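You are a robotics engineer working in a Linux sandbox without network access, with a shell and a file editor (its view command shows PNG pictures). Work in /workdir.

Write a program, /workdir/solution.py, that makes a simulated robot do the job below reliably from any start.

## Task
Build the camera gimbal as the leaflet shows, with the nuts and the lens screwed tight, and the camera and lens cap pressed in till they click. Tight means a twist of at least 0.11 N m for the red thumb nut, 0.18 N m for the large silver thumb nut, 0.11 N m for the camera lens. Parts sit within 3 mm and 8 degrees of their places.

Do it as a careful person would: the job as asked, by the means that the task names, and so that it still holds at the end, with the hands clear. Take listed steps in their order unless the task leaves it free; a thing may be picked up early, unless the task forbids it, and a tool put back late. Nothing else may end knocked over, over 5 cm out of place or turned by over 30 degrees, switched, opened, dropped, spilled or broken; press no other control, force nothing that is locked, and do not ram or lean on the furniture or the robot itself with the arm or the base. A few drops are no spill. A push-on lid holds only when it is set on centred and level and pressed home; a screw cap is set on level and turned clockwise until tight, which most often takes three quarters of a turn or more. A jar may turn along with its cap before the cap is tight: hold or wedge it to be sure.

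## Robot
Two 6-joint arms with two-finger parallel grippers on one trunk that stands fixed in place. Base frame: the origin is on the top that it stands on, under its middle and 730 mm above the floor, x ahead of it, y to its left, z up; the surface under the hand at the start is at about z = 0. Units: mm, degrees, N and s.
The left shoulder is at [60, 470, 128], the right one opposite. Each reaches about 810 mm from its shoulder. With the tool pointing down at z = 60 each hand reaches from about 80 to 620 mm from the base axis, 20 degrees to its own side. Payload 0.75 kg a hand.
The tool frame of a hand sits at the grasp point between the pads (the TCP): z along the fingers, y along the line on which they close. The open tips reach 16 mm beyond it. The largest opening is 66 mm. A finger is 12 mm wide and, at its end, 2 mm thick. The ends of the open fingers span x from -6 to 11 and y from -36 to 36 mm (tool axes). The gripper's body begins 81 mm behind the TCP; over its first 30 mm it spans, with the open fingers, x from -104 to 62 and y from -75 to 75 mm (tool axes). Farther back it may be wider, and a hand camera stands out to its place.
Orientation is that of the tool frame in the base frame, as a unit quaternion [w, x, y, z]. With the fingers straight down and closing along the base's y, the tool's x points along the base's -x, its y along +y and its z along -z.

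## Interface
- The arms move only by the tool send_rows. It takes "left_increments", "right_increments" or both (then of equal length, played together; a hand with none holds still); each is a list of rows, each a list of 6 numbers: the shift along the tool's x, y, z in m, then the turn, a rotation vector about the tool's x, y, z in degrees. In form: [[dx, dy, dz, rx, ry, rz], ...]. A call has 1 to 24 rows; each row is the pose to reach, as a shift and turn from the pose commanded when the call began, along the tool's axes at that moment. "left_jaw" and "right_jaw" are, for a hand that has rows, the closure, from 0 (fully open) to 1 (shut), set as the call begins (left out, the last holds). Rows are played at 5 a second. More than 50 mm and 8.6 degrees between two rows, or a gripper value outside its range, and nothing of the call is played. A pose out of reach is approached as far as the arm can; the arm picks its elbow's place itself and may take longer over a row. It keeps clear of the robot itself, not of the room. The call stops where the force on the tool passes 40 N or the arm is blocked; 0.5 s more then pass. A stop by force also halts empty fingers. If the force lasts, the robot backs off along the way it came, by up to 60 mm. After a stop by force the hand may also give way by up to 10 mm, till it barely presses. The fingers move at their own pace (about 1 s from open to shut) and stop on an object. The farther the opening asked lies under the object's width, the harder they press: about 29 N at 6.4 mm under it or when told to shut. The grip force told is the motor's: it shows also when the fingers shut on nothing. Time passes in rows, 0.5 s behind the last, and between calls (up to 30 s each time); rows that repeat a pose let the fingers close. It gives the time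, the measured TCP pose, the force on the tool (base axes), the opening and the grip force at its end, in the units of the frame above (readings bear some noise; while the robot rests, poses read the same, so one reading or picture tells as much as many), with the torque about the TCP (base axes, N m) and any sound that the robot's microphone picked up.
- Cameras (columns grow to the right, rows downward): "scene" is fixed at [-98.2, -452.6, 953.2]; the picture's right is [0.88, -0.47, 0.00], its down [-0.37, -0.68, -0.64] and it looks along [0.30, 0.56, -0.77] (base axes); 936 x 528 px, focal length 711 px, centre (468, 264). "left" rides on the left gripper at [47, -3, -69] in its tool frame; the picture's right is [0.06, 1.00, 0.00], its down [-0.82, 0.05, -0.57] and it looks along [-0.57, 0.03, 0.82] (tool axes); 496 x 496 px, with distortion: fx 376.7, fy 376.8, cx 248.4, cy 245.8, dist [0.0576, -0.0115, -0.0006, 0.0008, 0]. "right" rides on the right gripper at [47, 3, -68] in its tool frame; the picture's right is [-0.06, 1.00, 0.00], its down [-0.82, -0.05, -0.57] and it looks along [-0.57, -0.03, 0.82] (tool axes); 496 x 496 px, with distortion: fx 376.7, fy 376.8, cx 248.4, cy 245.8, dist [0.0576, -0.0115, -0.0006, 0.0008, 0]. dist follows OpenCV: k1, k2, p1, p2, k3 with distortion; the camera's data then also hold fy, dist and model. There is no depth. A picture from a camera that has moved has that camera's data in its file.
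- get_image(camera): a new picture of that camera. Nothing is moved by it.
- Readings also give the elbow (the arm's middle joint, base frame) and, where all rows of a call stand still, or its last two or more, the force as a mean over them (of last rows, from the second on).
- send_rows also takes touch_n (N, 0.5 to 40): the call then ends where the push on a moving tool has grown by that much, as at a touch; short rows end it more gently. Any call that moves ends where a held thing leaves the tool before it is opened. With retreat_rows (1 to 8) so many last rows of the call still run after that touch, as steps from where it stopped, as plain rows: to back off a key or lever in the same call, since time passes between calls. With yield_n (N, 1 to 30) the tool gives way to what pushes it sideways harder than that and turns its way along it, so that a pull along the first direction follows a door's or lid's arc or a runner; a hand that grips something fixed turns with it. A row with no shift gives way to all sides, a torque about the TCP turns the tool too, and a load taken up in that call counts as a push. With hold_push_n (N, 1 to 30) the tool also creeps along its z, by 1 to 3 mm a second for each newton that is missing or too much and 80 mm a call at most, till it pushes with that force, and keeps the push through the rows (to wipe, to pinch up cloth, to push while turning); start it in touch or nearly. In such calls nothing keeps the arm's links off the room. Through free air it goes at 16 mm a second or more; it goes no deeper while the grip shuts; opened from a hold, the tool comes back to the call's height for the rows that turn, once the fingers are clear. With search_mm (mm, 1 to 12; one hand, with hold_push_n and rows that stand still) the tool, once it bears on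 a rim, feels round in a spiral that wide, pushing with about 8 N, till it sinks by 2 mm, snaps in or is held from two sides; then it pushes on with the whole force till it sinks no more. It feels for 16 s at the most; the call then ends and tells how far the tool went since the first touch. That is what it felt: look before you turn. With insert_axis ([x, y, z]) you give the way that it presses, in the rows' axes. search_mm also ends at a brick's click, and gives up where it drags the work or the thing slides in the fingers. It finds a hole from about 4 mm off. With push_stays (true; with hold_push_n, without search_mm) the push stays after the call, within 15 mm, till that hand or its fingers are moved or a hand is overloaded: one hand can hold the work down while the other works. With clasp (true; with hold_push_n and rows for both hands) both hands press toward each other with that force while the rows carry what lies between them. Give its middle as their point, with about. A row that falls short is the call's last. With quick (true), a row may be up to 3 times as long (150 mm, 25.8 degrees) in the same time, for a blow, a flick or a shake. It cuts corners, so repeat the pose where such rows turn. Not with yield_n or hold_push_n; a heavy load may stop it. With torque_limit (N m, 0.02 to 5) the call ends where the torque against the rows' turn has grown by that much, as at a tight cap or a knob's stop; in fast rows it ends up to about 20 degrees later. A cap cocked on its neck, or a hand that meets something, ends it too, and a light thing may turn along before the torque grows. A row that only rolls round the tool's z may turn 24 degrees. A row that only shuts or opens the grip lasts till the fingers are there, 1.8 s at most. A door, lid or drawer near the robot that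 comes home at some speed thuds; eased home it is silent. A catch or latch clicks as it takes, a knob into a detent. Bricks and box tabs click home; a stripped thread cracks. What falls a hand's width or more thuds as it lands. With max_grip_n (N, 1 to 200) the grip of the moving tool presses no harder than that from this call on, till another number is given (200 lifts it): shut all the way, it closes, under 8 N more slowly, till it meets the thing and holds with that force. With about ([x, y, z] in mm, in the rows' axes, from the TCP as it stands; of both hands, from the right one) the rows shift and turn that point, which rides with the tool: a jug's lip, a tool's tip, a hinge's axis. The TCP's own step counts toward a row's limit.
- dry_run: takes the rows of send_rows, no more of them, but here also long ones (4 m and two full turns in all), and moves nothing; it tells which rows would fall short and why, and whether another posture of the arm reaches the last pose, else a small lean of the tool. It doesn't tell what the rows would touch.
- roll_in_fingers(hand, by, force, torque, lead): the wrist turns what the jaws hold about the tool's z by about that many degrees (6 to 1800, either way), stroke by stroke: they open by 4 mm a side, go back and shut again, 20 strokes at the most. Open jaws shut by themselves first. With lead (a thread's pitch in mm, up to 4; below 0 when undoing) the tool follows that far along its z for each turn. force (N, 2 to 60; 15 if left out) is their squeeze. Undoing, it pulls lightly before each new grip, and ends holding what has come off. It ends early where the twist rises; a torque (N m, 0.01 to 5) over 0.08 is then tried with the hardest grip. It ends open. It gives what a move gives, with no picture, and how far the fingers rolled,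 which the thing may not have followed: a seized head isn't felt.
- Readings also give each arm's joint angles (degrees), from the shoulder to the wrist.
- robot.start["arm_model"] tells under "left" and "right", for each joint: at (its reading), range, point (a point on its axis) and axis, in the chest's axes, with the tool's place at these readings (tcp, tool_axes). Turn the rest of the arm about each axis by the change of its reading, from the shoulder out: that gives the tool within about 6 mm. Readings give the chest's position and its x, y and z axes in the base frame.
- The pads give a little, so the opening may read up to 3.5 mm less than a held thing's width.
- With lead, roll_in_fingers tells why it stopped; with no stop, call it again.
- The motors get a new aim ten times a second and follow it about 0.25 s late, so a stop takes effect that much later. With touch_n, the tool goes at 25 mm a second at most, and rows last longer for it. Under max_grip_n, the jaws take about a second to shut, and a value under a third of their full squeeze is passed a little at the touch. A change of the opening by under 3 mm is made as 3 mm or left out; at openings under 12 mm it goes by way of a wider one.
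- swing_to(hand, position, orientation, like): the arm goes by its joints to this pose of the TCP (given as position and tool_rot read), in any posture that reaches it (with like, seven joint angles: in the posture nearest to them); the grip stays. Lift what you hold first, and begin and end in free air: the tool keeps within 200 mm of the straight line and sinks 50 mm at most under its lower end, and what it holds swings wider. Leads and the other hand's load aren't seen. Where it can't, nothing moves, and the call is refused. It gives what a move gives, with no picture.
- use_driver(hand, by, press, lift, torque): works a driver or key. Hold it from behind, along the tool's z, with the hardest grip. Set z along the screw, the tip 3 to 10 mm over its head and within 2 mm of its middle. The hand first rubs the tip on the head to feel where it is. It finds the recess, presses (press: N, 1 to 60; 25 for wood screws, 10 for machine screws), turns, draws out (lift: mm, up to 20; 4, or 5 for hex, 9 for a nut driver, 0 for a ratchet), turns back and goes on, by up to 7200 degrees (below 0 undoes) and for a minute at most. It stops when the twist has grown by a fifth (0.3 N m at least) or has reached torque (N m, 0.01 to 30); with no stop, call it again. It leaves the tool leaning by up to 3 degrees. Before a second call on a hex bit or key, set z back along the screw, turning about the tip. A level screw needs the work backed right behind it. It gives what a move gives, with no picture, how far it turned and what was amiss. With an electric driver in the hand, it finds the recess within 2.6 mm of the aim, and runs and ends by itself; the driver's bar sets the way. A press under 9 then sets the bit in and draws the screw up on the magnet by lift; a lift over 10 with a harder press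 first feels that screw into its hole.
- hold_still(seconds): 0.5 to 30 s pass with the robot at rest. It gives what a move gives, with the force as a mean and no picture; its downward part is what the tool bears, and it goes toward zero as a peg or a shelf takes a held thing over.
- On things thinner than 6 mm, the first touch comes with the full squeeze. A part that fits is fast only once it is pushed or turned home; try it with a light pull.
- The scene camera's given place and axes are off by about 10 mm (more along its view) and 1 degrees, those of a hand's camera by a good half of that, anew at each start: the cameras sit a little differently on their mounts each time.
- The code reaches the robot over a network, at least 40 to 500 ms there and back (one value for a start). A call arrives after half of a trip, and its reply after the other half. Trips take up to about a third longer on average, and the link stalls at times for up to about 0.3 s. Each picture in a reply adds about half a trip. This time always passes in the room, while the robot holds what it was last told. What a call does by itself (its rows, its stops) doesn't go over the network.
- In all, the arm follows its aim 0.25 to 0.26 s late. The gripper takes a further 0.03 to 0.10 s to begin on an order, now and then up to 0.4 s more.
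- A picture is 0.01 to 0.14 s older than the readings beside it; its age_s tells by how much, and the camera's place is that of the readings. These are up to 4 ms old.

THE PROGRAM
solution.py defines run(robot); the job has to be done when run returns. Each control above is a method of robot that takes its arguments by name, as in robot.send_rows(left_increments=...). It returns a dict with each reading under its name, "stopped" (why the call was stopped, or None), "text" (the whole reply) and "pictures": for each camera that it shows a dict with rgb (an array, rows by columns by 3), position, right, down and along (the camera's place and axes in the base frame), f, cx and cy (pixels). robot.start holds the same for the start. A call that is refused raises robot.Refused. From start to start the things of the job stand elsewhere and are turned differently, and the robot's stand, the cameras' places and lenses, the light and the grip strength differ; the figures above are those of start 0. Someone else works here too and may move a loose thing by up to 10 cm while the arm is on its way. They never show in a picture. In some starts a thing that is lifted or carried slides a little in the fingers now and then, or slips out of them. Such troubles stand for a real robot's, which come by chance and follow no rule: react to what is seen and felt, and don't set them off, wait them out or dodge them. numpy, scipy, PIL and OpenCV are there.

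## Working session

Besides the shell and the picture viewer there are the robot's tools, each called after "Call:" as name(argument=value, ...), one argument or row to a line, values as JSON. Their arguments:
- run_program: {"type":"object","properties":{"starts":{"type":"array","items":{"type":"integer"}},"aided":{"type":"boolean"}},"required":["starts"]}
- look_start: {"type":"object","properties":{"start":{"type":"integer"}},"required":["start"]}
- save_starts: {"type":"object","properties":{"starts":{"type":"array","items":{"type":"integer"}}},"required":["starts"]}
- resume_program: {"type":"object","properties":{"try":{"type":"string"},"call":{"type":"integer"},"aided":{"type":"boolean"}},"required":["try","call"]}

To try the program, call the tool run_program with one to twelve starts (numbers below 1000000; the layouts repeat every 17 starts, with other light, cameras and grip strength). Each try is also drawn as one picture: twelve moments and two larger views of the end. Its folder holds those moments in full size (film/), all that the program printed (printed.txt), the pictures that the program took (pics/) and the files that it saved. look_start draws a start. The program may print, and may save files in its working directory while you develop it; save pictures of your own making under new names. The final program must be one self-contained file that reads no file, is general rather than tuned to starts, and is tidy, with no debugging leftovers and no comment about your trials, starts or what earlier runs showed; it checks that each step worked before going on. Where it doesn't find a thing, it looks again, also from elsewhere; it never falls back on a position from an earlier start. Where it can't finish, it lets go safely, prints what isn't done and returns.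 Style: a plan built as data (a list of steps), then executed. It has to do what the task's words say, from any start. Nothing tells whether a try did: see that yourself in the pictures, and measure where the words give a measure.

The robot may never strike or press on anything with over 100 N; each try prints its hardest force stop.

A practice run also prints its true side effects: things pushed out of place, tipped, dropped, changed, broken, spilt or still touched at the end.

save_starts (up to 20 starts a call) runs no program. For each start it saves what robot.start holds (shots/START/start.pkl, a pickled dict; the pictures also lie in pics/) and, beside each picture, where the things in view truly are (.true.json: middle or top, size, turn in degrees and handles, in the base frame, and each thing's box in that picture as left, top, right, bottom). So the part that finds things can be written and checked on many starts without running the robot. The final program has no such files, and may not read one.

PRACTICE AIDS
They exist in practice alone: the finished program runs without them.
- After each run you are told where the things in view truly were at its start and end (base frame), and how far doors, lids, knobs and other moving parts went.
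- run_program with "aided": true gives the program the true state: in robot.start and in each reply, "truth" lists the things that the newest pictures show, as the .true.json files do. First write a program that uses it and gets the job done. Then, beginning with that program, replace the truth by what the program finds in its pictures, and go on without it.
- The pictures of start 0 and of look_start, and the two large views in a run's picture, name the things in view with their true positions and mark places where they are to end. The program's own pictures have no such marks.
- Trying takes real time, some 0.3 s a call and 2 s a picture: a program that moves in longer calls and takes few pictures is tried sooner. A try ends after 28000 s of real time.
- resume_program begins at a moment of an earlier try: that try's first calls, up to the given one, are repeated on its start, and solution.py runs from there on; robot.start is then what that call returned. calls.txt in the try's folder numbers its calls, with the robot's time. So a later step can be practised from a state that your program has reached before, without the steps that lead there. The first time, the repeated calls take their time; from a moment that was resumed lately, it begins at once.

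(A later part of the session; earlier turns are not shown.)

```bash
cd /workdir && cat src/30_vision.py src/40_arm.py
```

```text
# ---------------------------------------------------------------- pictures

def chroma(rgb):
    """Log red and log blue against green, which shadows leave alone, and log green."""
    light = np.log(cv2.GaussianBlur(rgb.astype(np.float32), (0, 0), 0.7) + 6)
    return light[..., 0] - light[..., 1], light[..., 2] - light[..., 1], light[..., 1]


def mat_colour(pictures):
    """The commonest hue among the well-lit pixels."""
    rgb = np.concatenate([picture[::4, ::4] for picture in pictures])
    red, blue, green = chroma(rgb)
    lit = green > np.percentile(green, 40)
    counts, reds, blues = np.histogram2d(red[lit], blue[lit], bins=50, range=[[-1.5, 0.5], [-1, 1]])
    i, j = np.unravel_index(cv2.GaussianBlur(counts, (0, 0), 1.0).argmax(), counts.shape)
    return np.median(rgb[lit & (abs(red - reds[i] - 0.02) < 0.12) & (abs(blue - blues[j] - 0.02) < 0.12)], axis=0)


def grown(mask, reach):
    return cv2.dilate(mask.astype(np.uint8), np.ones((2 * reach + 1,) * 2, np.uint8)) > 0


class View:
    """An undistorted picture of a hand camera, with the arm's state when it was taken."""

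    def __init__(self, arm, picture):
        self.arm, self.joints, self.opening = arm, arm.joints, arm.opening
        self.load = moved(arm.held.kind.solids, arm.tool @ arm.hold) if arm.held else []
        self.focal = np.array([picture["f"], picture["fy"]])
        self.centre = np.array([picture["cx"], picture["cy"]])
        lens = np.array([[self.focal[0], 0, self.centre[0]], [0, self.focal[1], self.centre[1]], [0, 0, 1]])
        self.size = np.array(picture["rgb"].shape[1::-1])
        maps = cv2.initUndistortRectifyMap(lens, np.array(picture["dist"], float), None, lens,
                                           tuple(map(int, self.size)), cv2.CV_32FC1)
        self.rgb = cv2.remap(np.asarray(picture["rgb"], np.uint8), *maps, cv2.INTER_CUBIC,
                             borderMode=cv2.BORDER_REPLICATE)
        self.valid = (maps[0] > 2) & (maps[0] < self.size[0] - 3) & (maps[1] > 2) & (maps[1] < self.size[1] - 3)
        self.locate()

    def locate(self, level=0.0):
        """Places the camera by the arm's present calibration, with heights counted from a level."""
        self.tool = raised(self.arm.tool_at(self.joints), -level)
        self.camera = self.tool @ self.arm.mount
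        self.eye = self.camera[:3, 3]

    def project(self, points):
        local = (points - self.eye) @ self.camera[:3, :3]
        return self.centre + self.focal * local[..., :2] / np.maximum(local[..., 2:], 1.0)

    def on_level(self, pixels, height):
        """Where the rays of pixels meet a level plane."""
        pixels = np.asarray(pixels, float)
        rays = np.concatenate([(pixels - self.centre) / self.focal, np.ones_like(pixels[..., :1])], axis=-1)
        rays = rays @ self.camera[:3, :3].T
        return self.eye + rays * (height - self.eye[2]) / np.minimum(rays[..., 2:], -1e-3)

    def lookup(self, image, pixels):
        """An image's values at pixels; nothing beyond the picture."""
        u, v = np.moveaxis(np.round(pixels).clip(0, self.size - 1).astype(int), -1, 0)
        return image[v, u] * self.valid[v, u]

    def fingers(self):
        return moved(fingers(self.opening), self.tool)

    def silhouette(self, solids, frame=np.eye(4)):
        mask = np.zeros(self.valid.shape, np.uint8)
        for solid in solids:
            points = apply(frame, solid.samples)
            points = points[(points - self.eye) @ self.camera[:3, 2] > 5]
            if len(points) > 2:
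                outline = cv2.convexHull(np.round(self.project(points) * 8).astype(np.int32))
                cv2.fillConvexPoly(mask, outline, 1, shift=3)
        return mask.astype(bool)

    def free(self, blockers=()):
        """The pixels that neither the fingers nor the blockers cover."""
        return self.valid & ~grown(self.silhouette(self.fingers() + list(blockers)), 4)

    @cached_property
    def tints(self):
        """The picture's chroma against the mat's."""
        mat = np.log(self.arm.mat + 6)
        red, blue, green = chroma(self.rgb)
        return np.dstack([red - (mat[0] - mat[1]), blue - (mat[2] - mat[1]), green - mat[1]]).astype(np.float32)

    @cached_property
    def bare(self):
        """The pixels that show the mat."""
        red, blue, green = np.moveaxis(self.tints, 2, 0)
        bare = (red < 0.14) & (blue < 0.2) & (blue > -0.3)
        lit = bare & (green > -0.8)
        return bare & (green > (np.median(green[lit]) if lit.any() else 0) - 0.8)

    @cached_property
    def contrast(self):
        """Colour channels in which a shadow on the mat makes only a weak edge."""
        hue = self.arm.mat / np.linalg.norm(self.arm.mat)
        light = self.rgb @ hue
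        return np.dstack([self.rgb - light[..., None] * hue, 0.2 * light]).astype(np.float32)

    @cached_property
    def grain(self):
        """For each pixel, the doubled direction of its edge as a complex number, up to 1 for a clear edge."""
        smooth = cv2.GaussianBlur(self.contrast, (0, 0), 1.0)
        slope = cv2.Sobel(smooth, -1, 1, 0, scale=1 / 8) + 1j * cv2.Sobel(smooth, -1, 0, 1, scale=1 / 8)
        doubled = (slope**2).sum(axis=2) / ((abs(slope)**2).sum(axis=2) + 1.5)
        return cv2.GaussianBlur(doubled.real, (0, 0), 1.0) + 1j * cv2.GaussianBlur(doubled.imag, (0, 0), 1.0)

    def forget(self):
        for name in ("tints", "contrast", "grain"):
            self.__dict__.pop(name, None)

    def normals(self, points, tangents):
        along = self.project(points + 0.1 * tangents) - self.project(points)
        return along[..., ::-1] * [1, -1] / np.maximum(np.linalg.norm(along, axis=-1, keepdims=True), 1e-9)

    def agreement(self, points, tangents):
        """For each edge sample, how clearly the picture shows an edge there that runs its way."""
        normals = self.normals(points, tangents)
        return (self.lookup(self.grain, self.project(points)) * (normals[..., 0] - 1j * normals[..., 1])**2).real

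    def edges(self, pixels, normals, span):
        """How far along its normal the nearest clear edge lies from each pixel, and its strength."""
        steps = np.arange(-span - 2, span + 2.01, 0.5)
        across = np.array([-1.5, -0.5, 0.5, 1.5])[:, None] * (normals[:, None, None, ::-1] * [-1, 1])
        probes = pixels[:, None, None] + steps[:, None, None] * normals[:, None, None] + across
        probes = probes.reshape(len(pixels), -1, 2).astype(np.float32)
        profile = cv2.remap(self.contrast, probes, None, cv2.INTER_LINEAR, borderMode=cv2.BORDER_REPLICATE)
        profile = profile.reshape(len(pixels), len(steps), 4, -1).mean(axis=2)
        slope = 2 * np.linalg.norm(gaussian_filter1d(profile, 1.5, axis=1, order=1, mode="nearest"), axis=2)
        before, at, after, steps = slope[:, :-2], slope[:, 1:-1], slope[:, 2:], steps[1:-1]
        peaks = (at > before) & (at >= after) & (abs(steps) <= span)
        merit = peaks * (np.minimum(at, 6) * np.exp(-(steps / span)**2) + 0.01 * at)
        best = np.arange(len(pixels)), merit.argmax(axis=1)
        bulge = np.minimum(before[best] - 2 * at[best] + after[best], -1e-6)
        return steps[best[1]] + (0.25 * (before[best] - after[best]) / bulge).clip(-0.5, 0.5), at[best] * peaks[best]

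    def outline(self, solids, blockers):
        """The edge samples of solids that this view can show, and their tangents."""
        chosen = [solid.outline(self.eye) for solid in solids]
        points = np.concatenate([solid.samples[c] for solid, c in zip(solids, chosen)])
        tangents = np.concatenate([solid.tangents[c] for solid, c in zip(solids, chosen)])
        owner = np.repeat(np.arange(len(solids)), [c.sum() for c in chosen])
        shown = self.lookup(self.valid, self.project(points))
        for index, solid in enumerate(solids + blockers):
            tested = shown & (owner != index)
            shown[tested] = ~solid.hides(points[tested], self.eye, -0.05 if index < len(solids) else 0.8)
        return points[shown], tangents[shown]


# ---------------------------------------------------------------- fitting shapes to pictures

Fit = namedtuple("Fit", "frame quality samples")
FAIR_FIT, GOOD_FIT = 0.3, 0.5


def grid(*axes):
    """All steps over the given (span, pitch) of each of the six axes; 0 for an axis that stays."""
    values = [np.linspace(-axis[0], axis[0], 2 * math.ceil(axis[0] / axis[1]) + 1) if axis else [0] for axis in axes]
    return np.array(list(itertools.product(*values)))


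def best_step(view, points, tangents, pivot, steps):
    """Of the steps about a pivot, the one that lays most edge samples on edges, as a motion."""
    few = slice(None, None, len(points) // 160 + 1)
    points, tangents = apply(inverse(pivot), points[few]), tangents[few] @ pivot[:3, :3]
    scores = []
    for some in np.array_split(steps, len(steps) // 500 + 1):
        turns = (pivot[:3, :3] @ Rotation.from_rotvec(some[:, 3:], degrees=True).as_matrix()).transpose(0, 2, 1)
        scores.append(view.agreement(points @ turns + apply(pivot, some[:, :3])[:, None], tangents @ turns).mean(axis=1))
    doubt = ((steps / np.maximum(abs(steps).max(axis=0), 1e-9))**2).sum(axis=1)
    return pivot @ nudge(steps[np.argmax(np.concatenate(scores) * (1 - 0.05 * doubt))]) @ inverse(pivot)


def align(view, outline_at, pivot, spread, steps=None):
    """The motion that lays an outline on the picture's edges.

    outline_at gives the edge samples for a motion. spread is the motion's expected size along
    and about the pivot's axes, and steps are the motions to try first.
    """
    motion = np.eye(4)
    points, tangents = outline_at(motion)
    if steps is not None and len(points) >= 8:
        motion = best_step(view, points, tangents, pivot, steps)
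    step, weights = difference(pivot, motion @ pivot), 1 / np.maximum(spread, 1e-3)**2
    for span in (5, 3, 2, 2):
        points, tangents = outline_at(motion)
        if len(points) < 8:
            return Fit(motion, 0.0, 0)
        pixels, normals = view.project(points), view.normals(points, tangents)
        offsets, strength = view.edges(pixels, normals, span)
        local = apply(inverse(motion @ pivot), points)
        slopes = np.stack([((view.project(apply(pivot @ nudge(step + 0.05 * unit), local)) - pixels) * normals).sum(axis=1)
                           for unit in np.eye(6)], axis=1) / 0.05
        change = np.zeros(6)
        for _ in range(5):
            trust = (strength > 0.8) * np.minimum(1, strength / 3) / (1 + ((offsets - slopes @ change) * 3 / span)**2)
            change = np.linalg.solve(slopes.T * trust @ slopes + np.diag(weights), slopes.T * trust @ offsets - weights * step)
        step = step + change
        motion = pivot @ nudge(step) @ inverse(pivot)
    points, tangents = outline_at(motion)
    return Fit(motion, view.agreement(points, tangents).mean() if len(points) >= 8 else 0.0, len(points))


def fit(view, solids, frame, spread, steps=None, blockers=(), pivot=None, focus=None):
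    """Where the picture shows solids that are expected at frame; only their edges inside focus count."""
    blockers = view.fingers() + list(blockers)

    def outline_at(motion):
        points, tangents = view.outline(moved(solids, motion @ frame), blockers)
        inside = slice(None) if focus is None else focus.moved(motion @ frame).distance(points) < 0
        return points[inside], tangents[inside]

    found = align(view, outline_at, frame if pivot is None else pivot, np.array(spread, float), steps)
    return found._replace(frame=found.frame @ frame)


# ---------------------------------------------------------------- the arms

LOWEST_JOINTS = np.array([-165, -60, 24, -60, 10, -165])
HIGHEST_JOINTS = np.array([165, 62, 160, 60, 118, 165])
FARTHEST_INWARD = 73.5
ELBOW_ROOM = 65.0  # how far the elbow may stick out sideways
ROW_UNITS = np.array([1e-3, 1e-3, 1e-3, 1, 1, 1])
STIFFNESS = 4900.0  # N mm per degree, at shoulder and elbow
GENTLE = 16  # N, a touch that stands out from the joints' friction


class Setback(Exception):
    """Something did not go as it should; the step can be tried again."""


class Arm:
    """One arm: its readings, its calibration, and moves that allow for its soft, sticky joints.

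    errors holds the joints' zero offsets, the shoulder's shift, the camera's shift and turn, and
    the shoulder's tilt.
    """

    def __init__(self, robot, side):
        start = robot.start
        self.robot, self.side, self.sign = robot, side, 1 if side == "left" else -1
        self.shoulder = np.array([60.0, 470.0 * self.sign, 0.0]) + start["chest position"]
        picture = start["pictures"][side]
        axes = np.array([picture["right"], picture["down"], picture["along"]]).T
        self.camera_turn = nearest_rotation(np.array(start["arm_model"][side]["tool_axes"]) @ axes)
        self.set_errors(np.zeros(17))
        self.mat = None
        self.held = self.hold = self.grip = self.source = None
        self.clicked = False
        self.read(start)
        self.aim, self.way, self.adrift = self.joints, np.zeros(6), True

    def read(self, reply):
        w, x, y, z = reply[self.side + "_tool_rot"]
        told = pose(reply[self.side + "_position"], Rotation.from_quat([x, y, z, w]).as_matrix())
        self.joints, self.opening = joints_for(told, self.shoulder), reply[self.side + "_width"]
        self.push = reply.get(self.side + "_mean force", reply[self.side + "_force"])[2]
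        self.twist, self.posture = reply[self.side + "_moment"][2], list(reply[self.side + "_joint angles"])
        self.clicked |= any(sound in str(reply.get("heard")) for sound in ("snap", "click"))
        return reply

    def set_errors(self, errors):
        self.errors = errors.copy()
        self.stand = pose(self.shoulder + errors[6:9], turn((*errors[15:], 0)))
        self.mount = pose(np.array([47, -3 * self.sign, -68.5]) + errors[9:12], self.camera_turn @ turn(errors[12:15]))

    def tool_at(self, joints):
        return self.stand @ forward(joints + self.errors[:6], 0)

    @property
    def tool(self):
        return self.tool_at(self.joints)

    def joints_to(self, tool):
        return joints_for(inverse(self.stand) @ tool, 0) - self.errors[:6]

    def allows(self, joints, slack=0):
        """Whether the joints are well within their ranges, with the elbow in and the hand off its own stand."""
        elbow = rot_z(joints[0]) @ rot_y(joints[1]) @ [0, 0, UPPER_ARM[2]]
        tips, housing = distances(apply(forward(joints, 0), [(0, 0, 0), (0, 0, -150)]), 0)
        return (np.all((joints > LOWEST_JOINTS - slack) & (joints < HIGHEST_JOINTS + slack))
                and -self.sign * joints[0] < FARTHEST_INWARD + slack / 2
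                and (joints[1] > 0 or self.sign * elbow[1] < ELBOW_ROOM + 2 * slack)
                and min(tips + 18, housing) > 150 + min(32, 0.6 * abs(joints[5])) - slack)

    def can_follow(self, path):
        """Asks the robot whether it could take its joints along a path."""
        origin = forward(self.aim, self.shoulder)
        steps = [difference(origin, forward(joints + self.lead(joints), self.shoulder)) for joints in path]
        rows = (np.array(list(unwound(steps))) * ROW_UNITS)[::-(len(path) // 24 + 1)][::-1]
        try:
            return "fall short" not in self.robot.dry_run(**{self.side + "_increments": rows.tolist()})["text"]
        except self.robot.Refused:
            return False

    def imagine(self, tool, part, hold, grip):
        """The arm as it would be at a pose, holding a part."""
        other = copy.copy(self)
        other.joints, other.opening = self.joints_to(tool), grip.width
        other.held, other.hold, other.grip = part, hold, grip
        return other

    def bearing(self, point):
        """Distance and direction of a point from the shoulder, seen from above."""
        x, y = np.asarray(point)[:2] - self.shoulder[:2]
        return math.hypot(x, y), math.degrees(math.atan2(y, x))

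    def look(self):
        return View(self, self.robot.get_image(camera=self.side)["pictures"][self.side])

    def lead(self, joints):
        """How far the aim must lie beyond the joints, against gravity and against friction."""
        reach = self.bearing(forward(joints, self.shoulder)[:3, 3])[0]
        sag = np.array([0, 0.05 - 0.003 * reach, -0.3, 0, 0, 0])
        return sag + self.way * [0.12, 0.45 + 0.0012 * reach, 0.35, 0.17, 0.22, 0.12]

    def send(self, rows, opening=None, **options):
        """One call of rows (mm and degrees, along the commanded tool's axes)."""
        options[self.side + "_increments"] = (np.array(rows, float) * ROW_UNITS).tolist()
        if opening is not None:
            options[self.side + "_jaw"] = float(np.clip(1 - opening / FULL_OPENING, 0, 1))
        reply = self.read(self.robot.send_rows(**options))
        if "out of reach" in reply["text"]:
            reply["stopped"] = "out of reach"
        if reply["stopped"]:
            self.aim, self.way, self.adrift = self.joints, np.zeros(6), True
        else:
            self.aim = joints_for(forward(self.aim, self.shoulder) @ nudge(np.array(rows[-1], float)), self.shoulder)
        return reply

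    def follow(self, path, **options):
        """Takes the joints along a path; tells why it was stopped, if it was."""
        self.rebase()
        aims, last, last_aim = [], self.joints, self.aim
        for joints in path:
            self.way = np.where(abs(joints - last) > 0.03, np.sign(joints - last), self.way)
            aim = joints + self.lead(joints)
            step = difference(forward(last_aim, self.shoulder), forward(aim, self.shoulder))
            count = int(max(np.linalg.norm(step[:3]) / 45, np.linalg.norm(step[3:]) / 8)) + 1
            aims += list(np.linspace(last_aim, aim, count + 1)[1:])
            last, last_aim = joints, aim
        aims.append(last_aim)
        for first in range(0, len(aims), 24):
            reply = self.aim_at(aims[first:first + 24], **options)
            if reply["stopped"]:
                return reply["stopped"]
        return None

    def line_to(self, tool, pace=12.0):
        """The joints' path on which the tool goes straight to a pose."""
        start = self.tool
        step = difference(start, tool)
        count = int(max(np.linalg.norm(step[:3]) / pace, np.linalg.norm(step[3:]) / 6)) + 1
        return [self.joints_to(start @ nudge(step * k / count)) for k in range(1, count + 1)]

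    def slide(self, tool, pace=12.0, **options):
        return self.follow(self.line_to(tool, pace), **options)

    def settle(self, tool, point=TIPS, within=0.45):
        """Corrects the joints until, left to rest, they put a point of the tool where that pose has it."""
        self.rebase()
        goal, trim = self.joints_to(tool), np.zeros(6)
        for attempt in range(20):
            target = self.joints + self.correction(goal, point)
            self.way = np.where(abs(target - self.joints) > 0.03, np.sign(target - self.joints), 0)
            beyond = target + self.lead(target) + trim * abs(self.way)
            self.way = np.zeros(6)
            stopped = self.aim_at([beyond] * 3 + [target + self.lead(target)] * 2)["stopped"]
            trim = (trim + 0.4 * (target - self.joints)).clip(-1.5, 1.5)
            miss = apply(self.tool, point) - apply(tool, point)
            tilt = np.linalg.norm(difference(self.tool, tool)[3:])
            if stopped or max(np.hypot(*miss[:2]) / within, abs(miss[2]), tilt / 0.8) < 1 + attempt / 12:
                break
        return miss

    def correction(self, goal, point):
        """Far joints go to the goal; waist and elbow, the finest, make up for those that are near enough."""
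        change = np.where(abs(goal - self.joints) > [0, 0.14, 0, 0.4, 0.4, 0.4], goal - self.joints, 0)
        change[[0, 2]] = 0
        place = apply(self.tool_at(self.joints + change), point)[:2]
        levers = np.array([apply(self.tool_at(self.joints + change + unit), point)[:2] - place for unit in np.eye(6)[[0, 2]]])
        needed = np.linalg.lstsq(levers.T, apply(self.tool_at(goal), point)[:2] - place, rcond=None)[0]
        change[[0, 2]] = np.where(abs(needed) * np.linalg.norm(levers, axis=1) > 0.25, needed, 0)
        return change

    def lever(self, joints):
        """How far the tool sinks for a radian of the shoulder and of the elbow."""
        sunk = [self.tool_at(joints)[2, 3] - self.tool_at(joints + 0.1 * unit)[2, 3] for unit in np.eye(6)[1:3]]
        return np.array([0, *sunk, 0, 0, 0]) / math.radians(0.1)

    def shoulder_step(self, joints, depth):
        return np.array([0, math.degrees(depth / self.lever(joints)[1]), 0, 0, 0, 0])

    def aim_at(self, aims, **options):
        origin = forward(self.aim, self.shoulder)
        return self.send([difference(origin, forward(aim, self.shoulder)) for aim in aims], **options)

    def dip(self, depth):
        """Lowers the tool by the shoulder alone, while the other joints rest; gives how far it went."""
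        before, self.way = self.tool[2, 3], np.array([0, 1, 0, 0, 0, 0])
        edge = self.joints + self.lead(self.joints)
        self.aim_at(edge + np.outer([0, 0.33, 0.67, 1, 1], self.shoulder_step(self.joints, depth)))
        return before - self.tool[2, 3]

    def bear_down(self, force):
        """Presses straight down with about that force, or sinks some millimetres where nothing resists."""
        self.way = np.array([0, 1, 0, 0, 0, 0])
        beyond = np.outer([0.33, 0.67, 1, 1, 1], force * self.lever(self.joints) / STIFFNESS)
        return self.aim_at(self.joints + self.lead(self.joints) + beyond)

    def set_jaws(self, opening, force=FULL_SQUEEZE):
        return self.send([np.zeros(6)] * 2, opening, max_grip_n=force)

    def feel_down(self, force):
        """Sinks until something bears that force, beyond the joints' friction; tells whether anything did."""
        needed = max(4.5, 0.8 * force)
        for _ in range(12):
            before = self.tool[2, 3]
            self.bear_down(force)
            if before - self.tool[2, 3] < 0.4:
                if self.push > needed:
                    return True
                force += 2.5
        return False

    def relax(self):
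        """Stops pushing and twisting."""
        self.way = np.zeros(6)
        self.aim_at([self.joints + self.lead(self.joints)] * 2)

    def wiggle(self, radius=0.8):
        """Stirs the wrist in a small spiral."""
        turns = np.arange(1, 23) / 22
        circle = radius * np.minimum(1, 0.35 + turns) * np.exp(6j * np.pi * turns)
        self.aim_at([self.aim + [0, 0, 0, c.real, c.imag, 0] for c in circle] + [self.aim] * 2)

    def spin(self, roll, pace=23, wait=0, **options):
        """Turns the last joint alone, after some rows of waiting."""
        rolls = np.linspace(self.aim[5], roll, int(abs(roll - self.aim[5]) / pace) + 2)
        return self.aim_at([[*self.aim[:5], angle] for angle in [*[rolls[0]] * wait, *rolls[1:], roll]], **options)

    def rebase(self):
        """Makes the aim known again, as a stop leaves it only roughly so."""
        if self.adrift:
            aim = self.joints + self.lead(self.joints)
            told = forward(aim, self.shoulder)
            x, y, z, w = Rotation.from_matrix(told[:3, :3]).as_quat().tolist()
            with contextlib.suppress(self.robot.Refused):
                reply = self.robot.swing_to(hand=self.side, position=told[:3, 3].tolist(), orientation=[w, x, y, z],
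                                            like=self.posture)
                self.aim, self.adrift = aim, bool(self.read(reply)["stopped"])
```

```bash
cd /workdir && cat src/50_bench.py src/60_survey.py
```

```text
# ---------------------------------------------------------------- keeping clear of things

CELL = 6.0
CELLS = np.stack(np.meshgrid(np.arange(0, 750, CELL), np.arange(-690, 690, CELL), [0.0], indexing="ij"), axis=-1)[:, :, 0]
POLE = lathe([(58, 0), (58, 60), (42, 120), (42, 420)], facets=16)


def cell_of(points):
    index = np.round((np.asarray(points)[..., :2] - CELLS[0, 0, :2]) / CELL).astype(int)
    return tuple(np.moveaxis(index.clip(0, np.array(CELLS.shape[:2]) - 1), -1, 0))


def footprint(part):
    """The cells under a part."""
    corners = np.array(cell_of(apply(part.frame, part.kind.hull.corners))[::-1], np.int32).T
    return cv2.fillConvexPoly(np.zeros(CELLS.shape[:2], np.uint8), cv2.convexHull(corners), 1) > 0


class Bench:
    """What stands on the table: the parts that are found, the kinds of those that aren't, and other things."""

    def __init__(self, robot):
        self.arms = self.builder, self.helper = Arm(robot, "left"), Arm(robot, "right")
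        self.gimbal, self.stack, self.last_seen, self.strays = None, {}, {}, []
        self.setbacks, self.dice = 0, np.random.default_rng(1)
        self.parts, self.missing = [], [kind for kind, count in KIT.items() for _ in range(count)]
        self.open_mat = np.zeros(CELLS.shape[:2], bool)
        self.clutter = np.zeros((0, 3))

    def add(self, part):
        self.missing.remove(part.kind.upright)
        self.parts.append(part)
        if part.kind.upright.grips is BASE.grips:
            self.gimbal = part
        self.clutter = self.clutter[~grown(footprint(part), 3)[cell_of(self.clutter)]]

    def lose(self, part):
        self.parts.remove(part)
        self.missing.append(part.kind.upright)
        self.strays.append(part.kind.upright)
        self.last_seen[part.kind.upright] = part.middle

    def ranked(self, options, cost):
        """The options whose cost is finite, cheapest first; setbacks stir the order, so that no mistake repeats."""
        costs = np.array([cost(option) for option in options]) + self.dice.normal(0, 1.5 * self.setbacks, len(options))
        return [options[index] for index in np.argsort(costs) if costs[index] < math.inf]

    def enter(self, name, part):
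        """Notes a part as fitted to the gimbal, in the gimbal's frame; or, with None, that it is not."""
        self.stack = {key: value for key, value in {**self.stack, name: part}.items() if value}
        solids = [solid for fitted in self.stack.values() for solid in fitted.solids()]
        self.gimbal.kind = Kind("gimbal", None, 360, BASE.grips, BASE.solids + solids)

    def chart(self, views):
        """Maps where the mat is free and what else stands on it."""
        levels = np.arange(0, 300, 12.0)
        voxels = CELLS[:, :, None] + levels[:, None] * [0, 0, 1]
        carved, taken = np.zeros(voxels.shape[:3], bool), np.zeros_like(self.open_mat)
        known = [solid for part in self.parts for solid in part.solids()]
        for view in views:
            pixels, free = view.project(voxels), view.free(known)
            near = np.linalg.norm(CELLS - view.eye, axis=2) < 2.3 * view.eye[2]
            carved |= view.lookup(free & ~grown(~view.bare, 1), pixels) & (voxels[..., 2] < view.eye[2] - 20)
            taken |= view.lookup(free & ~view.bare, pixels[:, :, 0]) & near
        under_parts = np.any([grown(footprint(part), 3) for part in self.parts], axis=0)
        under_robot = np.any([np.linalg.norm((CELLS - centre)[..., :2], axis=2) < radius
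                              for centre, radius in [(0, 80)] + [(arm.shoulder, 135) for arm in self.arms]], axis=0)
        taken &= ~(carved[..., 0] | under_parts | under_robot) & (CELLS[..., 0] > 70)
        self.open_mat = (carved[..., 0] | under_parts) & ~under_robot
        # Space that is only seen against other things can't be carved. So shallow things count as low,
        # deep ones as no steeper than a leaning board, and what lies beside the mat as a wall.
        deep, run = binary_opening(taken, np.ones((22, 1))), np.zeros(taken.shape)
        for row in range(1, len(run)):
            run[row] = (run[row - 1] + CELL) * deep[row]
        filled = taken[..., None] & ~carved & (levels < np.where(deep, 25 + 2.1 * run, 75)[..., None])
        filled[:, self.open_mat.sum(axis=0) < 12] = filled[(self.open_mat.sum(axis=1) < 12) & (CELLS[:, 0, 0] > 300)] = True
        self.clutter = voxels[filled & ~binary_erosion(filled, border_value=1)]

    def room(self, *ignored):
        """For each cell, how far the mat round it is free."""
        free = self.open_mat.copy()
        for part in self.parts:
            free &= part in ignored or ~footprint(part)
        return CELL * distance_transform_edt(free)

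    def obstacles(self, *ignored):
        return np.concatenate([apply(part.frame, part.kind.cloud) for part in self.parts if part not in ignored]
                              + [POLE.samples[::2], self.clutter])

    def neighbours(self, part):
        """The solids of the other parts that may hide some of this one."""
        return [solid for other in self.parts if other not in [part] + [arm.held for arm in self.arms]
                and np.linalg.norm(other.middle - part.middle) < other.kind.radius + part.kind.radius + 50
                for solid in other.solids()]


def clearance(tool, body, obstacles):
    """The least distance between a body that rides on the tool and the things round it."""
    near = apply(inverse(tool), obstacles[(abs(obstacles - tool[:3, 3]) < 230).all(axis=1)])
    return min(solid.distance(near).min(initial=99) for solid in body)


def body_of(arm, opening=None):
    load = [arm.held.kind.hull.moved(arm.hold)] if arm.held else []
    return fingers(arm.opening if opening is None else opening) + HOUSING + load


def joint_path(stops):
    """Joint angles in short steps through the stops."""
    path = []
    for start, end in zip(stops, stops[1:]):
        count = int((abs(end - start) / [4, 4, 5, 7, 7, 7.5]).max()) + 1
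        path += list(np.linspace(start, end, count + 1)[1:]) if abs(end - start).max() > 0.01 else []
    return path or [stops[-1]]


def ways(bench, arm, tool):
    """The paths to a pose that keep clear of everything, the most direct first."""
    body, obstacles = body_of(arm), bench.obstacles(arm.held)
    corners = np.concatenate([solid.corners for solid in body])
    ends = arm.tool, tool
    gaps = [clearance(end, body, obstacles) - 2 for end in ends]

    def passable(joints):
        here = arm.tool_at(joints)
        needed = min(20, *[gap + 0.1 * distances(here[:3, 3], end[:3, 3]) for gap, end in zip(gaps, ends)])
        return arm.allows(joints, 4) and clearance(here, body, obstacles) >= needed

    bottoms = [apply(end, corners)[:, 2].min() for end in ends]
    blind = (bench.missing or not arm.held) and distances(ends[0][:3, 3], ends[1][:3, 3]) > 60
    lowest = max(kind.height for kind in [YOKE, *bench.missing]) + 8 if blind else 25
    levels = [lowest] + [level for level in (45, 70, 100, 130, 160, 190) if level > max(lowest, min(bottoms))]
    for sector, level, reach in itertools.product(((-180, 180), (25, 55)), levels, (600, 520, 450)):
        tops = []
        for end, bottom in zip(ends, bottoms):
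            distance, direction = arm.bearing(wrist_of(end))
            shift = rot_z(direction) @ [np.clip(distance, 215, reach) - distance, 0, max(0, level - bottom)]
            tops.append(arm.joints_to(pose(shift) @ end))
        in_the_open = [np.r_[-arm.sign * np.clip(-arm.sign * top[0], *sector), top[1:]] for top in tops]
        path = joint_path([arm.joints, tops[0], *in_the_open, tops[1], arm.joints_to(tool)])
        if all(map(passable, path[1:])):
            yield path


def route(bench, arm, tool, then=()):
    """A way to a pose from which the arm can go on to further poses, or None."""
    for path in itertools.islice(ways(bench, arm, tool), 0, 7, 3):
        if arm.can_follow(path + [arm.joints_to(further) for further in then]):
            return path
    return None


def travel(bench, arm, tool, **options):
    path = route(bench, arm, tool)
    if path is None:
        raise Setback(f"no free way for the {arm.side} hand")
    stopped = arm.follow(path, **options)
    if stopped:
        raise Setback(f"the {arm.side} hand was stopped on its way: {stopped}")


# ---------------------------------------------------------------- finding the parts

# The hand's distance, inward direction and height from the shoulder's foot; its roll, lean and bank.
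SURVEY = [(290, 2, 210, 0, -12, 0), (190, 5, 210, 0, -30, 0), (330, 28, 210, 0, -12, 0),
          (200, 35, 210, 0, -15, 0), (230, 65, 210, 0, -12, 0), (390, 48, 210, 0, -12, 0),
          (350, 68, 210, 0, -12, 0), (490, 68, 190, -100, 0, -15), (470, 60, 200, -40, 0, 0),
          (460, 56, 200, 70, 0, 0), (430, 55, 200, 150, 15, 0), (390, 40, 190, 90, 0, 15),
          (340, 55, 130, 20, -15, -15), (330, 45, 130, -60, 10, 15), (380, 30, 190, -90, 0, -15),
          (380, 40, 200, -150, 20, 0), (320, 15, 130, -30, 10, 0)]
PARK = (290, 0, 210, 0, 0, 0)


def station(arm, distance, inward, height, roll, lean, bank):
    heading = rot_z(-arm.sign * inward)
    rotation = heading @ turn((arm.sign * bank, 0, 0)) @ rot_y(-lean) @ tool_rotation(arm.sign * roll)
    return pose(arm.shoulder * [1, 1, 0] + heading @ [distance, 0, height], rotation)


def park(bench, arm):
    rest = station(arm, *PARK)
    if np.linalg.norm((arm.tool - rest)[:3, 3]) > 30:
        travel(bench, arm, rest)


def make_way_for(bench, arm):
    for other in bench.arms:
        if other is not arm:
            park(bench, other)


def tour(arm):
    """Pictures from all the stations, which lie high over everything."""
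    views = []
    for place in [*SURVEY, PARK]:
        if not arm.follow(joint_path([arm.joints, arm.joints_to(station(arm, *place))]), opening=FULL_OPENING):
            arm.send([np.zeros(6)] * 2)
            views.append(arm.look())
    arm.mat = mat_colour([view.rgb for view in views])
    return views


def find_fingers(views):
    """Points on the open fingers' edges and their pixels, from the median of an arm's pictures."""
    view = copy.copy(views[0])
    view.rgb = np.median([other.rgb for other in views], axis=0).astype(np.uint8)
    view.forget()
    edges = np.concatenate([(FINGER_EDGES + [0, FULL_OPENING / 2, 0]) * [1, side, 1] for side in BOTH])
    lines = [np.linspace(a, b, 14)[1:-1] for a, b in edges]
    local = np.concatenate(lines)
    points = apply(view.tool, local)
    tangents = np.concatenate([np.gradient(line, axis=0) for line in lines]) @ view.tool[:3, :3].T
    found = align(view, lambda motion: (apply(motion, points), tangents @ motion[:3, :3].T), view.camera,
                  np.array([8, 8, 15, 0.6, 0.6, 0.6]), grid((16, 0.7), (16, 0.7), (36, 1.5), 0, 0, 0))
    pixels = view.project(apply(found.frame, points))
    shift = (inverse(found.frame @ view.tool) @ view.camera - view.arm.mount)[:3, 3]
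    view.arm.set_errors(view.arm.errors + np.r_[np.zeros(9), shift, np.zeros(5)])
    shown = view.lookup(view.valid, pixels)
    return local[shown], pixels[shown]


Sighting = namedtuple("Sighting", "kind frame quality view")
OTHER_COLOUR = 1.5


def blobs(view, free):
    """The patches that aren't mat, with their holes filled."""
    mask = cv2.morphologyEx((free & ~view.bare).astype(np.uint8), cv2.MORPH_OPEN, np.ones((3, 3), np.uint8))
    for contour in cv2.findContours(mask, cv2.RETR_EXTERNAL, cv2.CHAIN_APPROX_SIMPLE)[0]:
        if cv2.contourArea(contour) > 90:
            yield cv2.drawContours(np.zeros_like(mask), [contour], 0, 1, -1).astype(bool)


def centroid(mask):
    moments = cv2.moments(mask.astype(np.uint8))
    return np.array([moments["m10"], moments["m01"]]) / max(moments["m00"], 1)


def off_colour(view, kind, mask):
    """How far the things in a mask are from a kind's colour, which gloss may pale; up to 1 is a match."""
    tints = view.tints[mask & ~view.bare]
    if kind.tint is None or not len(tints):
        return 0.0
    shades = np.linspace(kind.tint, (0.28, 0.12, kind.tint[2]), 5)[:3]
    return np.linalg.norm((tints.mean(axis=0) - shades) / [0.25, 0.2, 1.4], axis=1).min()


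def strangeness(view, part, free):
    return off_colour(view, part.kind, view.silhouette(part.kind.face, part.frame) & free)


def overlay(view, kind, blob, free):
    """The standing pose in which a part covers a blob best, and how well."""
    level = np.concatenate([solid.samples[:, 2] for solid in kind.face]).mean() * 0.6
    middle = view.on_level(centroid(blob), level)
    distance = np.linalg.norm(middle - view.eye)
    rated = [(0, None)]
    if distance < 480 and 0.2 < blob.sum() / (np.pi * (kind.radius * view.focal[0] / distance)**2) < 3.2:
        for yaw in np.arange(0, kind.period or 1, 12):
            frame = pose(middle * [1, 1, 0], rot_z(yaw))
            for _ in range(2):
                shown = view.silhouette(kind.face, frame) & free
                frame = pose(middle - view.on_level(centroid(shown), level)) @ frame if shown.any() else frame
            shown = view.silhouette(kind.face, frame) & free
            rated.append((np.count_nonzero(shown & blob) / np.count_nonzero(shown | blob), frame))
    return max(rated, key=lambda entry: entry[0])


def cover(view, part, free):
    """How much of a part's place a view shows, and how much of that is taken by something."""
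    if not view.lookup(view.valid, view.project(part.middle)):
        return 0.0, 0.0
    whole = view.silhouette(part.kind.face, part.frame)
    shown = whole & free
    return shown.sum() / max(whole.sum(), 1), (shown & ~view.bare).sum() / max(shown.sum(), 1)


def stands_out(view, part, free):
    """Whether a part is well in view, fills its outline and has mat round it."""
    shown, taken = cover(view, part, free)
    whole = view.silhouette(part.kind.solids, part.frame)
    rim = grown(whole, 5) & ~grown(whole, 3) & free
    inside = view.lookup(view.valid, view.project(apply(part.frame, part.kind.cloud))).mean()
    return min(shown, inside) > 0.7 and taken > 0.65 and rim.sum() > 20 and view.bare[rim].mean() > 0.7


def guesses(view, kind, frame):
    """The poses that a part may have if it seems to stand at frame."""
    if not kind.askew:
        return [frame @ pose(rotation=rot_z(yaw)) for yaw in range(0, kind.period or 1, 180)]
    rotations = [turn(tilt * rot_z(side)[0]) @ frame[:3, :3] for tilt in (7, 14, 21) for side in range(0, 360, 30)]
    pixel = view.project(frame[:3, 3])
    return [pose(view.on_level(pixel, -(kind.hull.corners @ rotation[2]).min()), rotation) for rotation in rotations]


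def freedom(kind, shift, swing, rise=0.0):
    """How far a part may be off its supposed pose, along and about its axes."""
    loose = 4 * kind.askew
    return shift, shift, max(rise, loose), loose, loose, swing * (kind.period > 0)


def sightings(view, kinds, unsure=0.0, blockers=()):
    """The parts of these kinds that a view shows; unsure is the doubt in its height."""
    found, free = [], view.free(blockers)
    for blob in blobs(view, free):
        rivals = []
        for kind in kinds:
            strange = off_colour(view, kind, blob)
            overlap, frame = overlay(view, kind, blob, free) if strange < 1 else (0, None)
            if overlap > 0.6:
                pitch, turned = np.linalg.norm(frame[:3, 3] - view.eye) / 150, kind.period > 0
                steps = grid((3 * pitch, pitch), (3 * pitch, pitch), 0, 0, 0, (9, 1.5) if turned else 0)
                best = max((fit(view, kind.solids, guess, freedom(kind, 20, 20, unsure), steps, blockers)
                            for guess in guesses(view, kind, frame)), key=lambda each: each.quality)
                if best.quality > FAIR_FIT + 0.05 + 0.1 * kind.askew and stands_out(view, Part(kind, best.frame), free):
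                    merit = best.quality / kind.clarity * overlap * (1 - 0.3 * strange)
                    rivals.append(Sighting(kind, best.frame, merit, view))
        found += sorted(rivals, key=lambda sighting: sighting.quality)[-1:]
    view.forget()
    return found


def sightings_on_deck(bench, view, kinds):
    """The parts of these kinds that have fallen onto the gimbal's upper plate."""
    deck = [solid for solid in bench.gimbal.solids() if solid.flat][-1]
    level = deck.corners[:, 2].max()
    blockers = [solid for part in bench.parts for solid in part.solids() if not (solid.flat and part is bench.gimbal)]
    shown = view.silhouette([deck]) & view.free(blockers)
    if shown.sum() < 3000:
        return []
    contrast, above = view.tints - np.median(view.tints[shown], axis=0), copy.copy(view)
    above.bare = view.bare | ((abs(contrast[..., :2]) < 0.3).all(axis=2) & (contrast[..., 2] < 0.45))
    above.locate(level)
    return [sighting._replace(frame=raised(sighting.frame, level), view=view)
            for sighting in sightings(above, kinds, blockers=moved(blockers, pose((0, 0, -level))))
            if deck.distance(sighting.frame[None, :3, 3] + [0, 0, level - 1])[0] < 0]


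def is_gone(view, part, free):
    shown, taken = cover(view, part, free)
    return shown > 0.6 and taken < 0.3


def take_stock(bench, views, seen):
    """Enters the best attested of the sighted parts, as far as they are missing."""
    frees, rated = [view.free() for view in views], []
    for sighting in seen:
        mates = [other for other in seen if other.kind is sighting.kind
                 and np.linalg.norm((other.frame - sighting.frame)[:3, 3]) < 10]
        nearness = [other.quality / np.linalg.norm(other.frame[:3, 3] - other.view.eye) for other in mates]
        if mates[np.argmax(nearness)] is sighting:
            part = Part(sighting.kind, sighting.frame)
            denials = sum(is_gone(view, part, free) for view, free in zip(views, frees))
            rated.append((sum(other.quality for other in mates) - denials, part))
    for support, part in sorted(rated, key=lambda entry: -entry[0]):
        if support > 0 and part.kind.upright in bench.missing and not any(part.overlaps(other) for other in bench.parts):
            bench.add(part)


ERROR_SIZES = np.array([1.3, 0.5, 0.5, 3, 3, 3, 8, 5, 3, 10, 8, 12, 0.6, 0.6, 0.6, 0.3, 0.3])


def calibrate(arms, views, seen, fingertips, tolerances, touches=()):
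    """Finds the errors with which all sightings of a round part fall on one place.

    Sightings of a kind count as the same part while they are about a tolerance apart. touches
    are arms with joint angles at which their fingertips lay on the table.
    """
    seen = [sighting for sighting in seen if not sighting.kind.period]
    pixels = [s.view.project(Part(s.kind, s.frame).middle) for s in seen]
    pairs = np.array([(i, j) for (i, a), (j, b) in itertools.combinations(enumerate(seen), 2)
                      if a.kind is b.kind and a.view is not b.view]).reshape(-1, 2).T
    firsts = [next(view for view in views if view.arm is arm) for arm in arms]

    def measure(errors):
        for arm, own in zip(arms, errors.reshape(len(arms), -1)):
            arm.set_errors(own)
        for view in views:
            view.locate()
        places = np.array([s.view.on_level(pixel, s.kind.height / 2) for s, pixel in zip(seen, pixels)])
        tips = np.concatenate([view.project(apply(view.tool, local)) - shown for view, (local, shown) in zip(firsts, fingertips)])
        heights = [4 * apply(arm.tool_at(joints), TIPS)[2] for arm, joints in touches]
        return places, np.r_[(places[pairs[0]] - places[pairs[1]])[:, :2].ravel(), tips.ravel() / 2, heights]

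    errors, prior = np.concatenate([arm.errors for arm in arms]), 1 / np.tile(ERROR_SIZES, len(arms))**2
    for tolerance in tolerances:
        places, misses = measure(errors)
        slopes = np.array([measure(errors + 0.01 * unit)[1] - misses for unit in np.eye(len(errors))]) / 0.01
        rays = places - [s.view.eye for s in seen]
        blur = ((rays**2).sum(axis=1) / rays[:, 2] / 1200)**2
        doubt = blur[pairs[0]] + blur[pairs[1]] + tolerance**2 / 4
        weights = np.exp(-(misses[:2 * len(doubt)].reshape(-1, 2)**2).sum(axis=1) / (10 * doubt))
        partners = np.bincount(pairs.ravel(), np.tile(weights, 2), len(seen)) + 1
        weights = np.repeat(4 * weights / (partners[pairs[0]] + partners[pairs[1]]) / doubt, 2)
        weights = np.r_[weights, np.full(len(misses) - len(weights), 5.0)]
        errors = errors - np.linalg.solve(slopes * weights @ slopes.T + np.diag(prior), slopes * weights @ misses + prior * errors)
    measure(errors)


def touch_table(bench, arm):
    """Joint angles at which the fingertips lie on the table, at free spots all over the arm's reach."""
    spots, touches = CELLS[bench.room() > 40], []
    for distance, inward in ((220, 35), (350, 25), (500, 25), (510, 60), (350, 60)):
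        spot = spots[np.linalg.norm(spots - station(arm, distance, inward, 0, 0, 0, 0)[:3, 3], axis=1).argmin()]
        tool = pose(spot + [0, 0, TIPS[2]], tool_rotation(arm.bearing(spot)[1]))
        roomy = clearance(tool, fingers(6) + HOUSING, bench.obstacles()) > 12
        if roomy and route(bench, arm, raised(tool, 50), [tool]):
            travel(bench, arm, raised(tool, 50), opening=6)
            if not arm.slide(raised(tool, 5), pace=8, touch_n=GENTLE) and arm.feel_down(7):
                touches.append((arm, arm.joints))
            arm.slide(raised(tool, 50))
    heights = [apply(arm.tool_at(joints), TIPS)[2] for _, joints in touches]
    return [touch for touch, height in zip(touches, heights) if abs(height - np.median([0, *heights])) < 2]


def survey(bench):
    """Calibrates the arms on the parts themselves and on the table, finds the parts and maps the rest."""
    for arm in bench.arms:
        arm.follow(joint_path([arm.joints, arm.joints_to(station(arm, *PARK))]))
    tours = [tour(arm) for arm in bench.arms]
    views, fingertips = sum(tours, []), [find_fingers(own) for own in tours]
    for view in views:
        view.locate()
    seen = [sighting for view in views for sighting in sightings(view, (BLUE, WHITE, RED, MOTOR, CAP), unsure=10)]
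    calibrate(bench.arms, views, seen, fingertips, np.geomspace(30, 1, 14))
    seen = [sighting for view in views for sighting in sightings(view, KIT)]
    take_stock(bench, views, seen)
    bench.chart(views)
    calibrate(bench.arms, views, seen, fingertips, (2, 1, 1), touch_table(bench, bench.builder))
    bench.strays += bench.missing
    round_up(bench)


def take_in(bench, view):
    """Brings the bench up to date with a picture: what has gone, what has been moved and what turns up."""
    free = view.free()
    for part in [part for part in bench.parts if is_gone(view, part, free)]:
        bench.lose(part)
    wanted = {posture for kind in bench.missing for posture in kind.postures}
    seen = sightings(view, wanted | {part.kind for part in bench.parts},
                     blockers=[solid for part in bench.parts for solid in part.solids()])
    for sighting, part in itertools.product(seen, list(bench.parts)):
        place = sighting.frame[:3, 3]
        if (part.kind is sighting.kind and part.kind not in wanted and part in bench.parts and bench.open_mat[cell_of(place)]
                and distances(part.middle, place) < 120 and cover(view, part, free)[0] < 0.6):
            bench.lose(part)
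    if bench.gimbal in bench.parts:
        seen += sightings_on_deck(bench, view, wanted)
    take_stock(bench, [view], seen)


def look_round(bench, arms, near):
    """Takes in pictures of the table, first near a point and then farther afield; pauses after each."""
    places = [(arm, station(arm, distance, inward, 200, roll, lean, 0)) for arm in arms
              for distance, lean in ((200, -20), (330, -10), (470, 0)) for inward in (5, 26, 47, 68) for roll in (0, 90, -90)]
    for arm, tool in bench.ranked(places, lambda place: distances(apply(place[1], (-50, 0, 200)), near) / 12):
        make_way_for(bench, arm)
        if arm.allows(arm.joints_to(tool)) and route(bench, arm, tool):
            travel(bench, arm, tool, opening=FULL_OPENING)
            yield take_in(bench, arm.look())


def search(bench, kind, looks=None):
    """Looks for a missing part, starting where it was last seen; tells whether it was found."""
    near, wanted = bench.last_seen.get(kind, CELLS.mean(axis=(0, 1))), bench.missing.count(kind)
    return any(bench.missing.count(kind) < wanted for _ in itertools.islice(look_round(bench, bench.arms, near), looks))


def round_up(bench):
    """Looks for the parts that have just gone missing, so that nothing gets put down on them."""
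    while bench.strays:
        kind = bench.strays.pop()
        if kind in bench.missing:
            search(bench, kind, 15)
```

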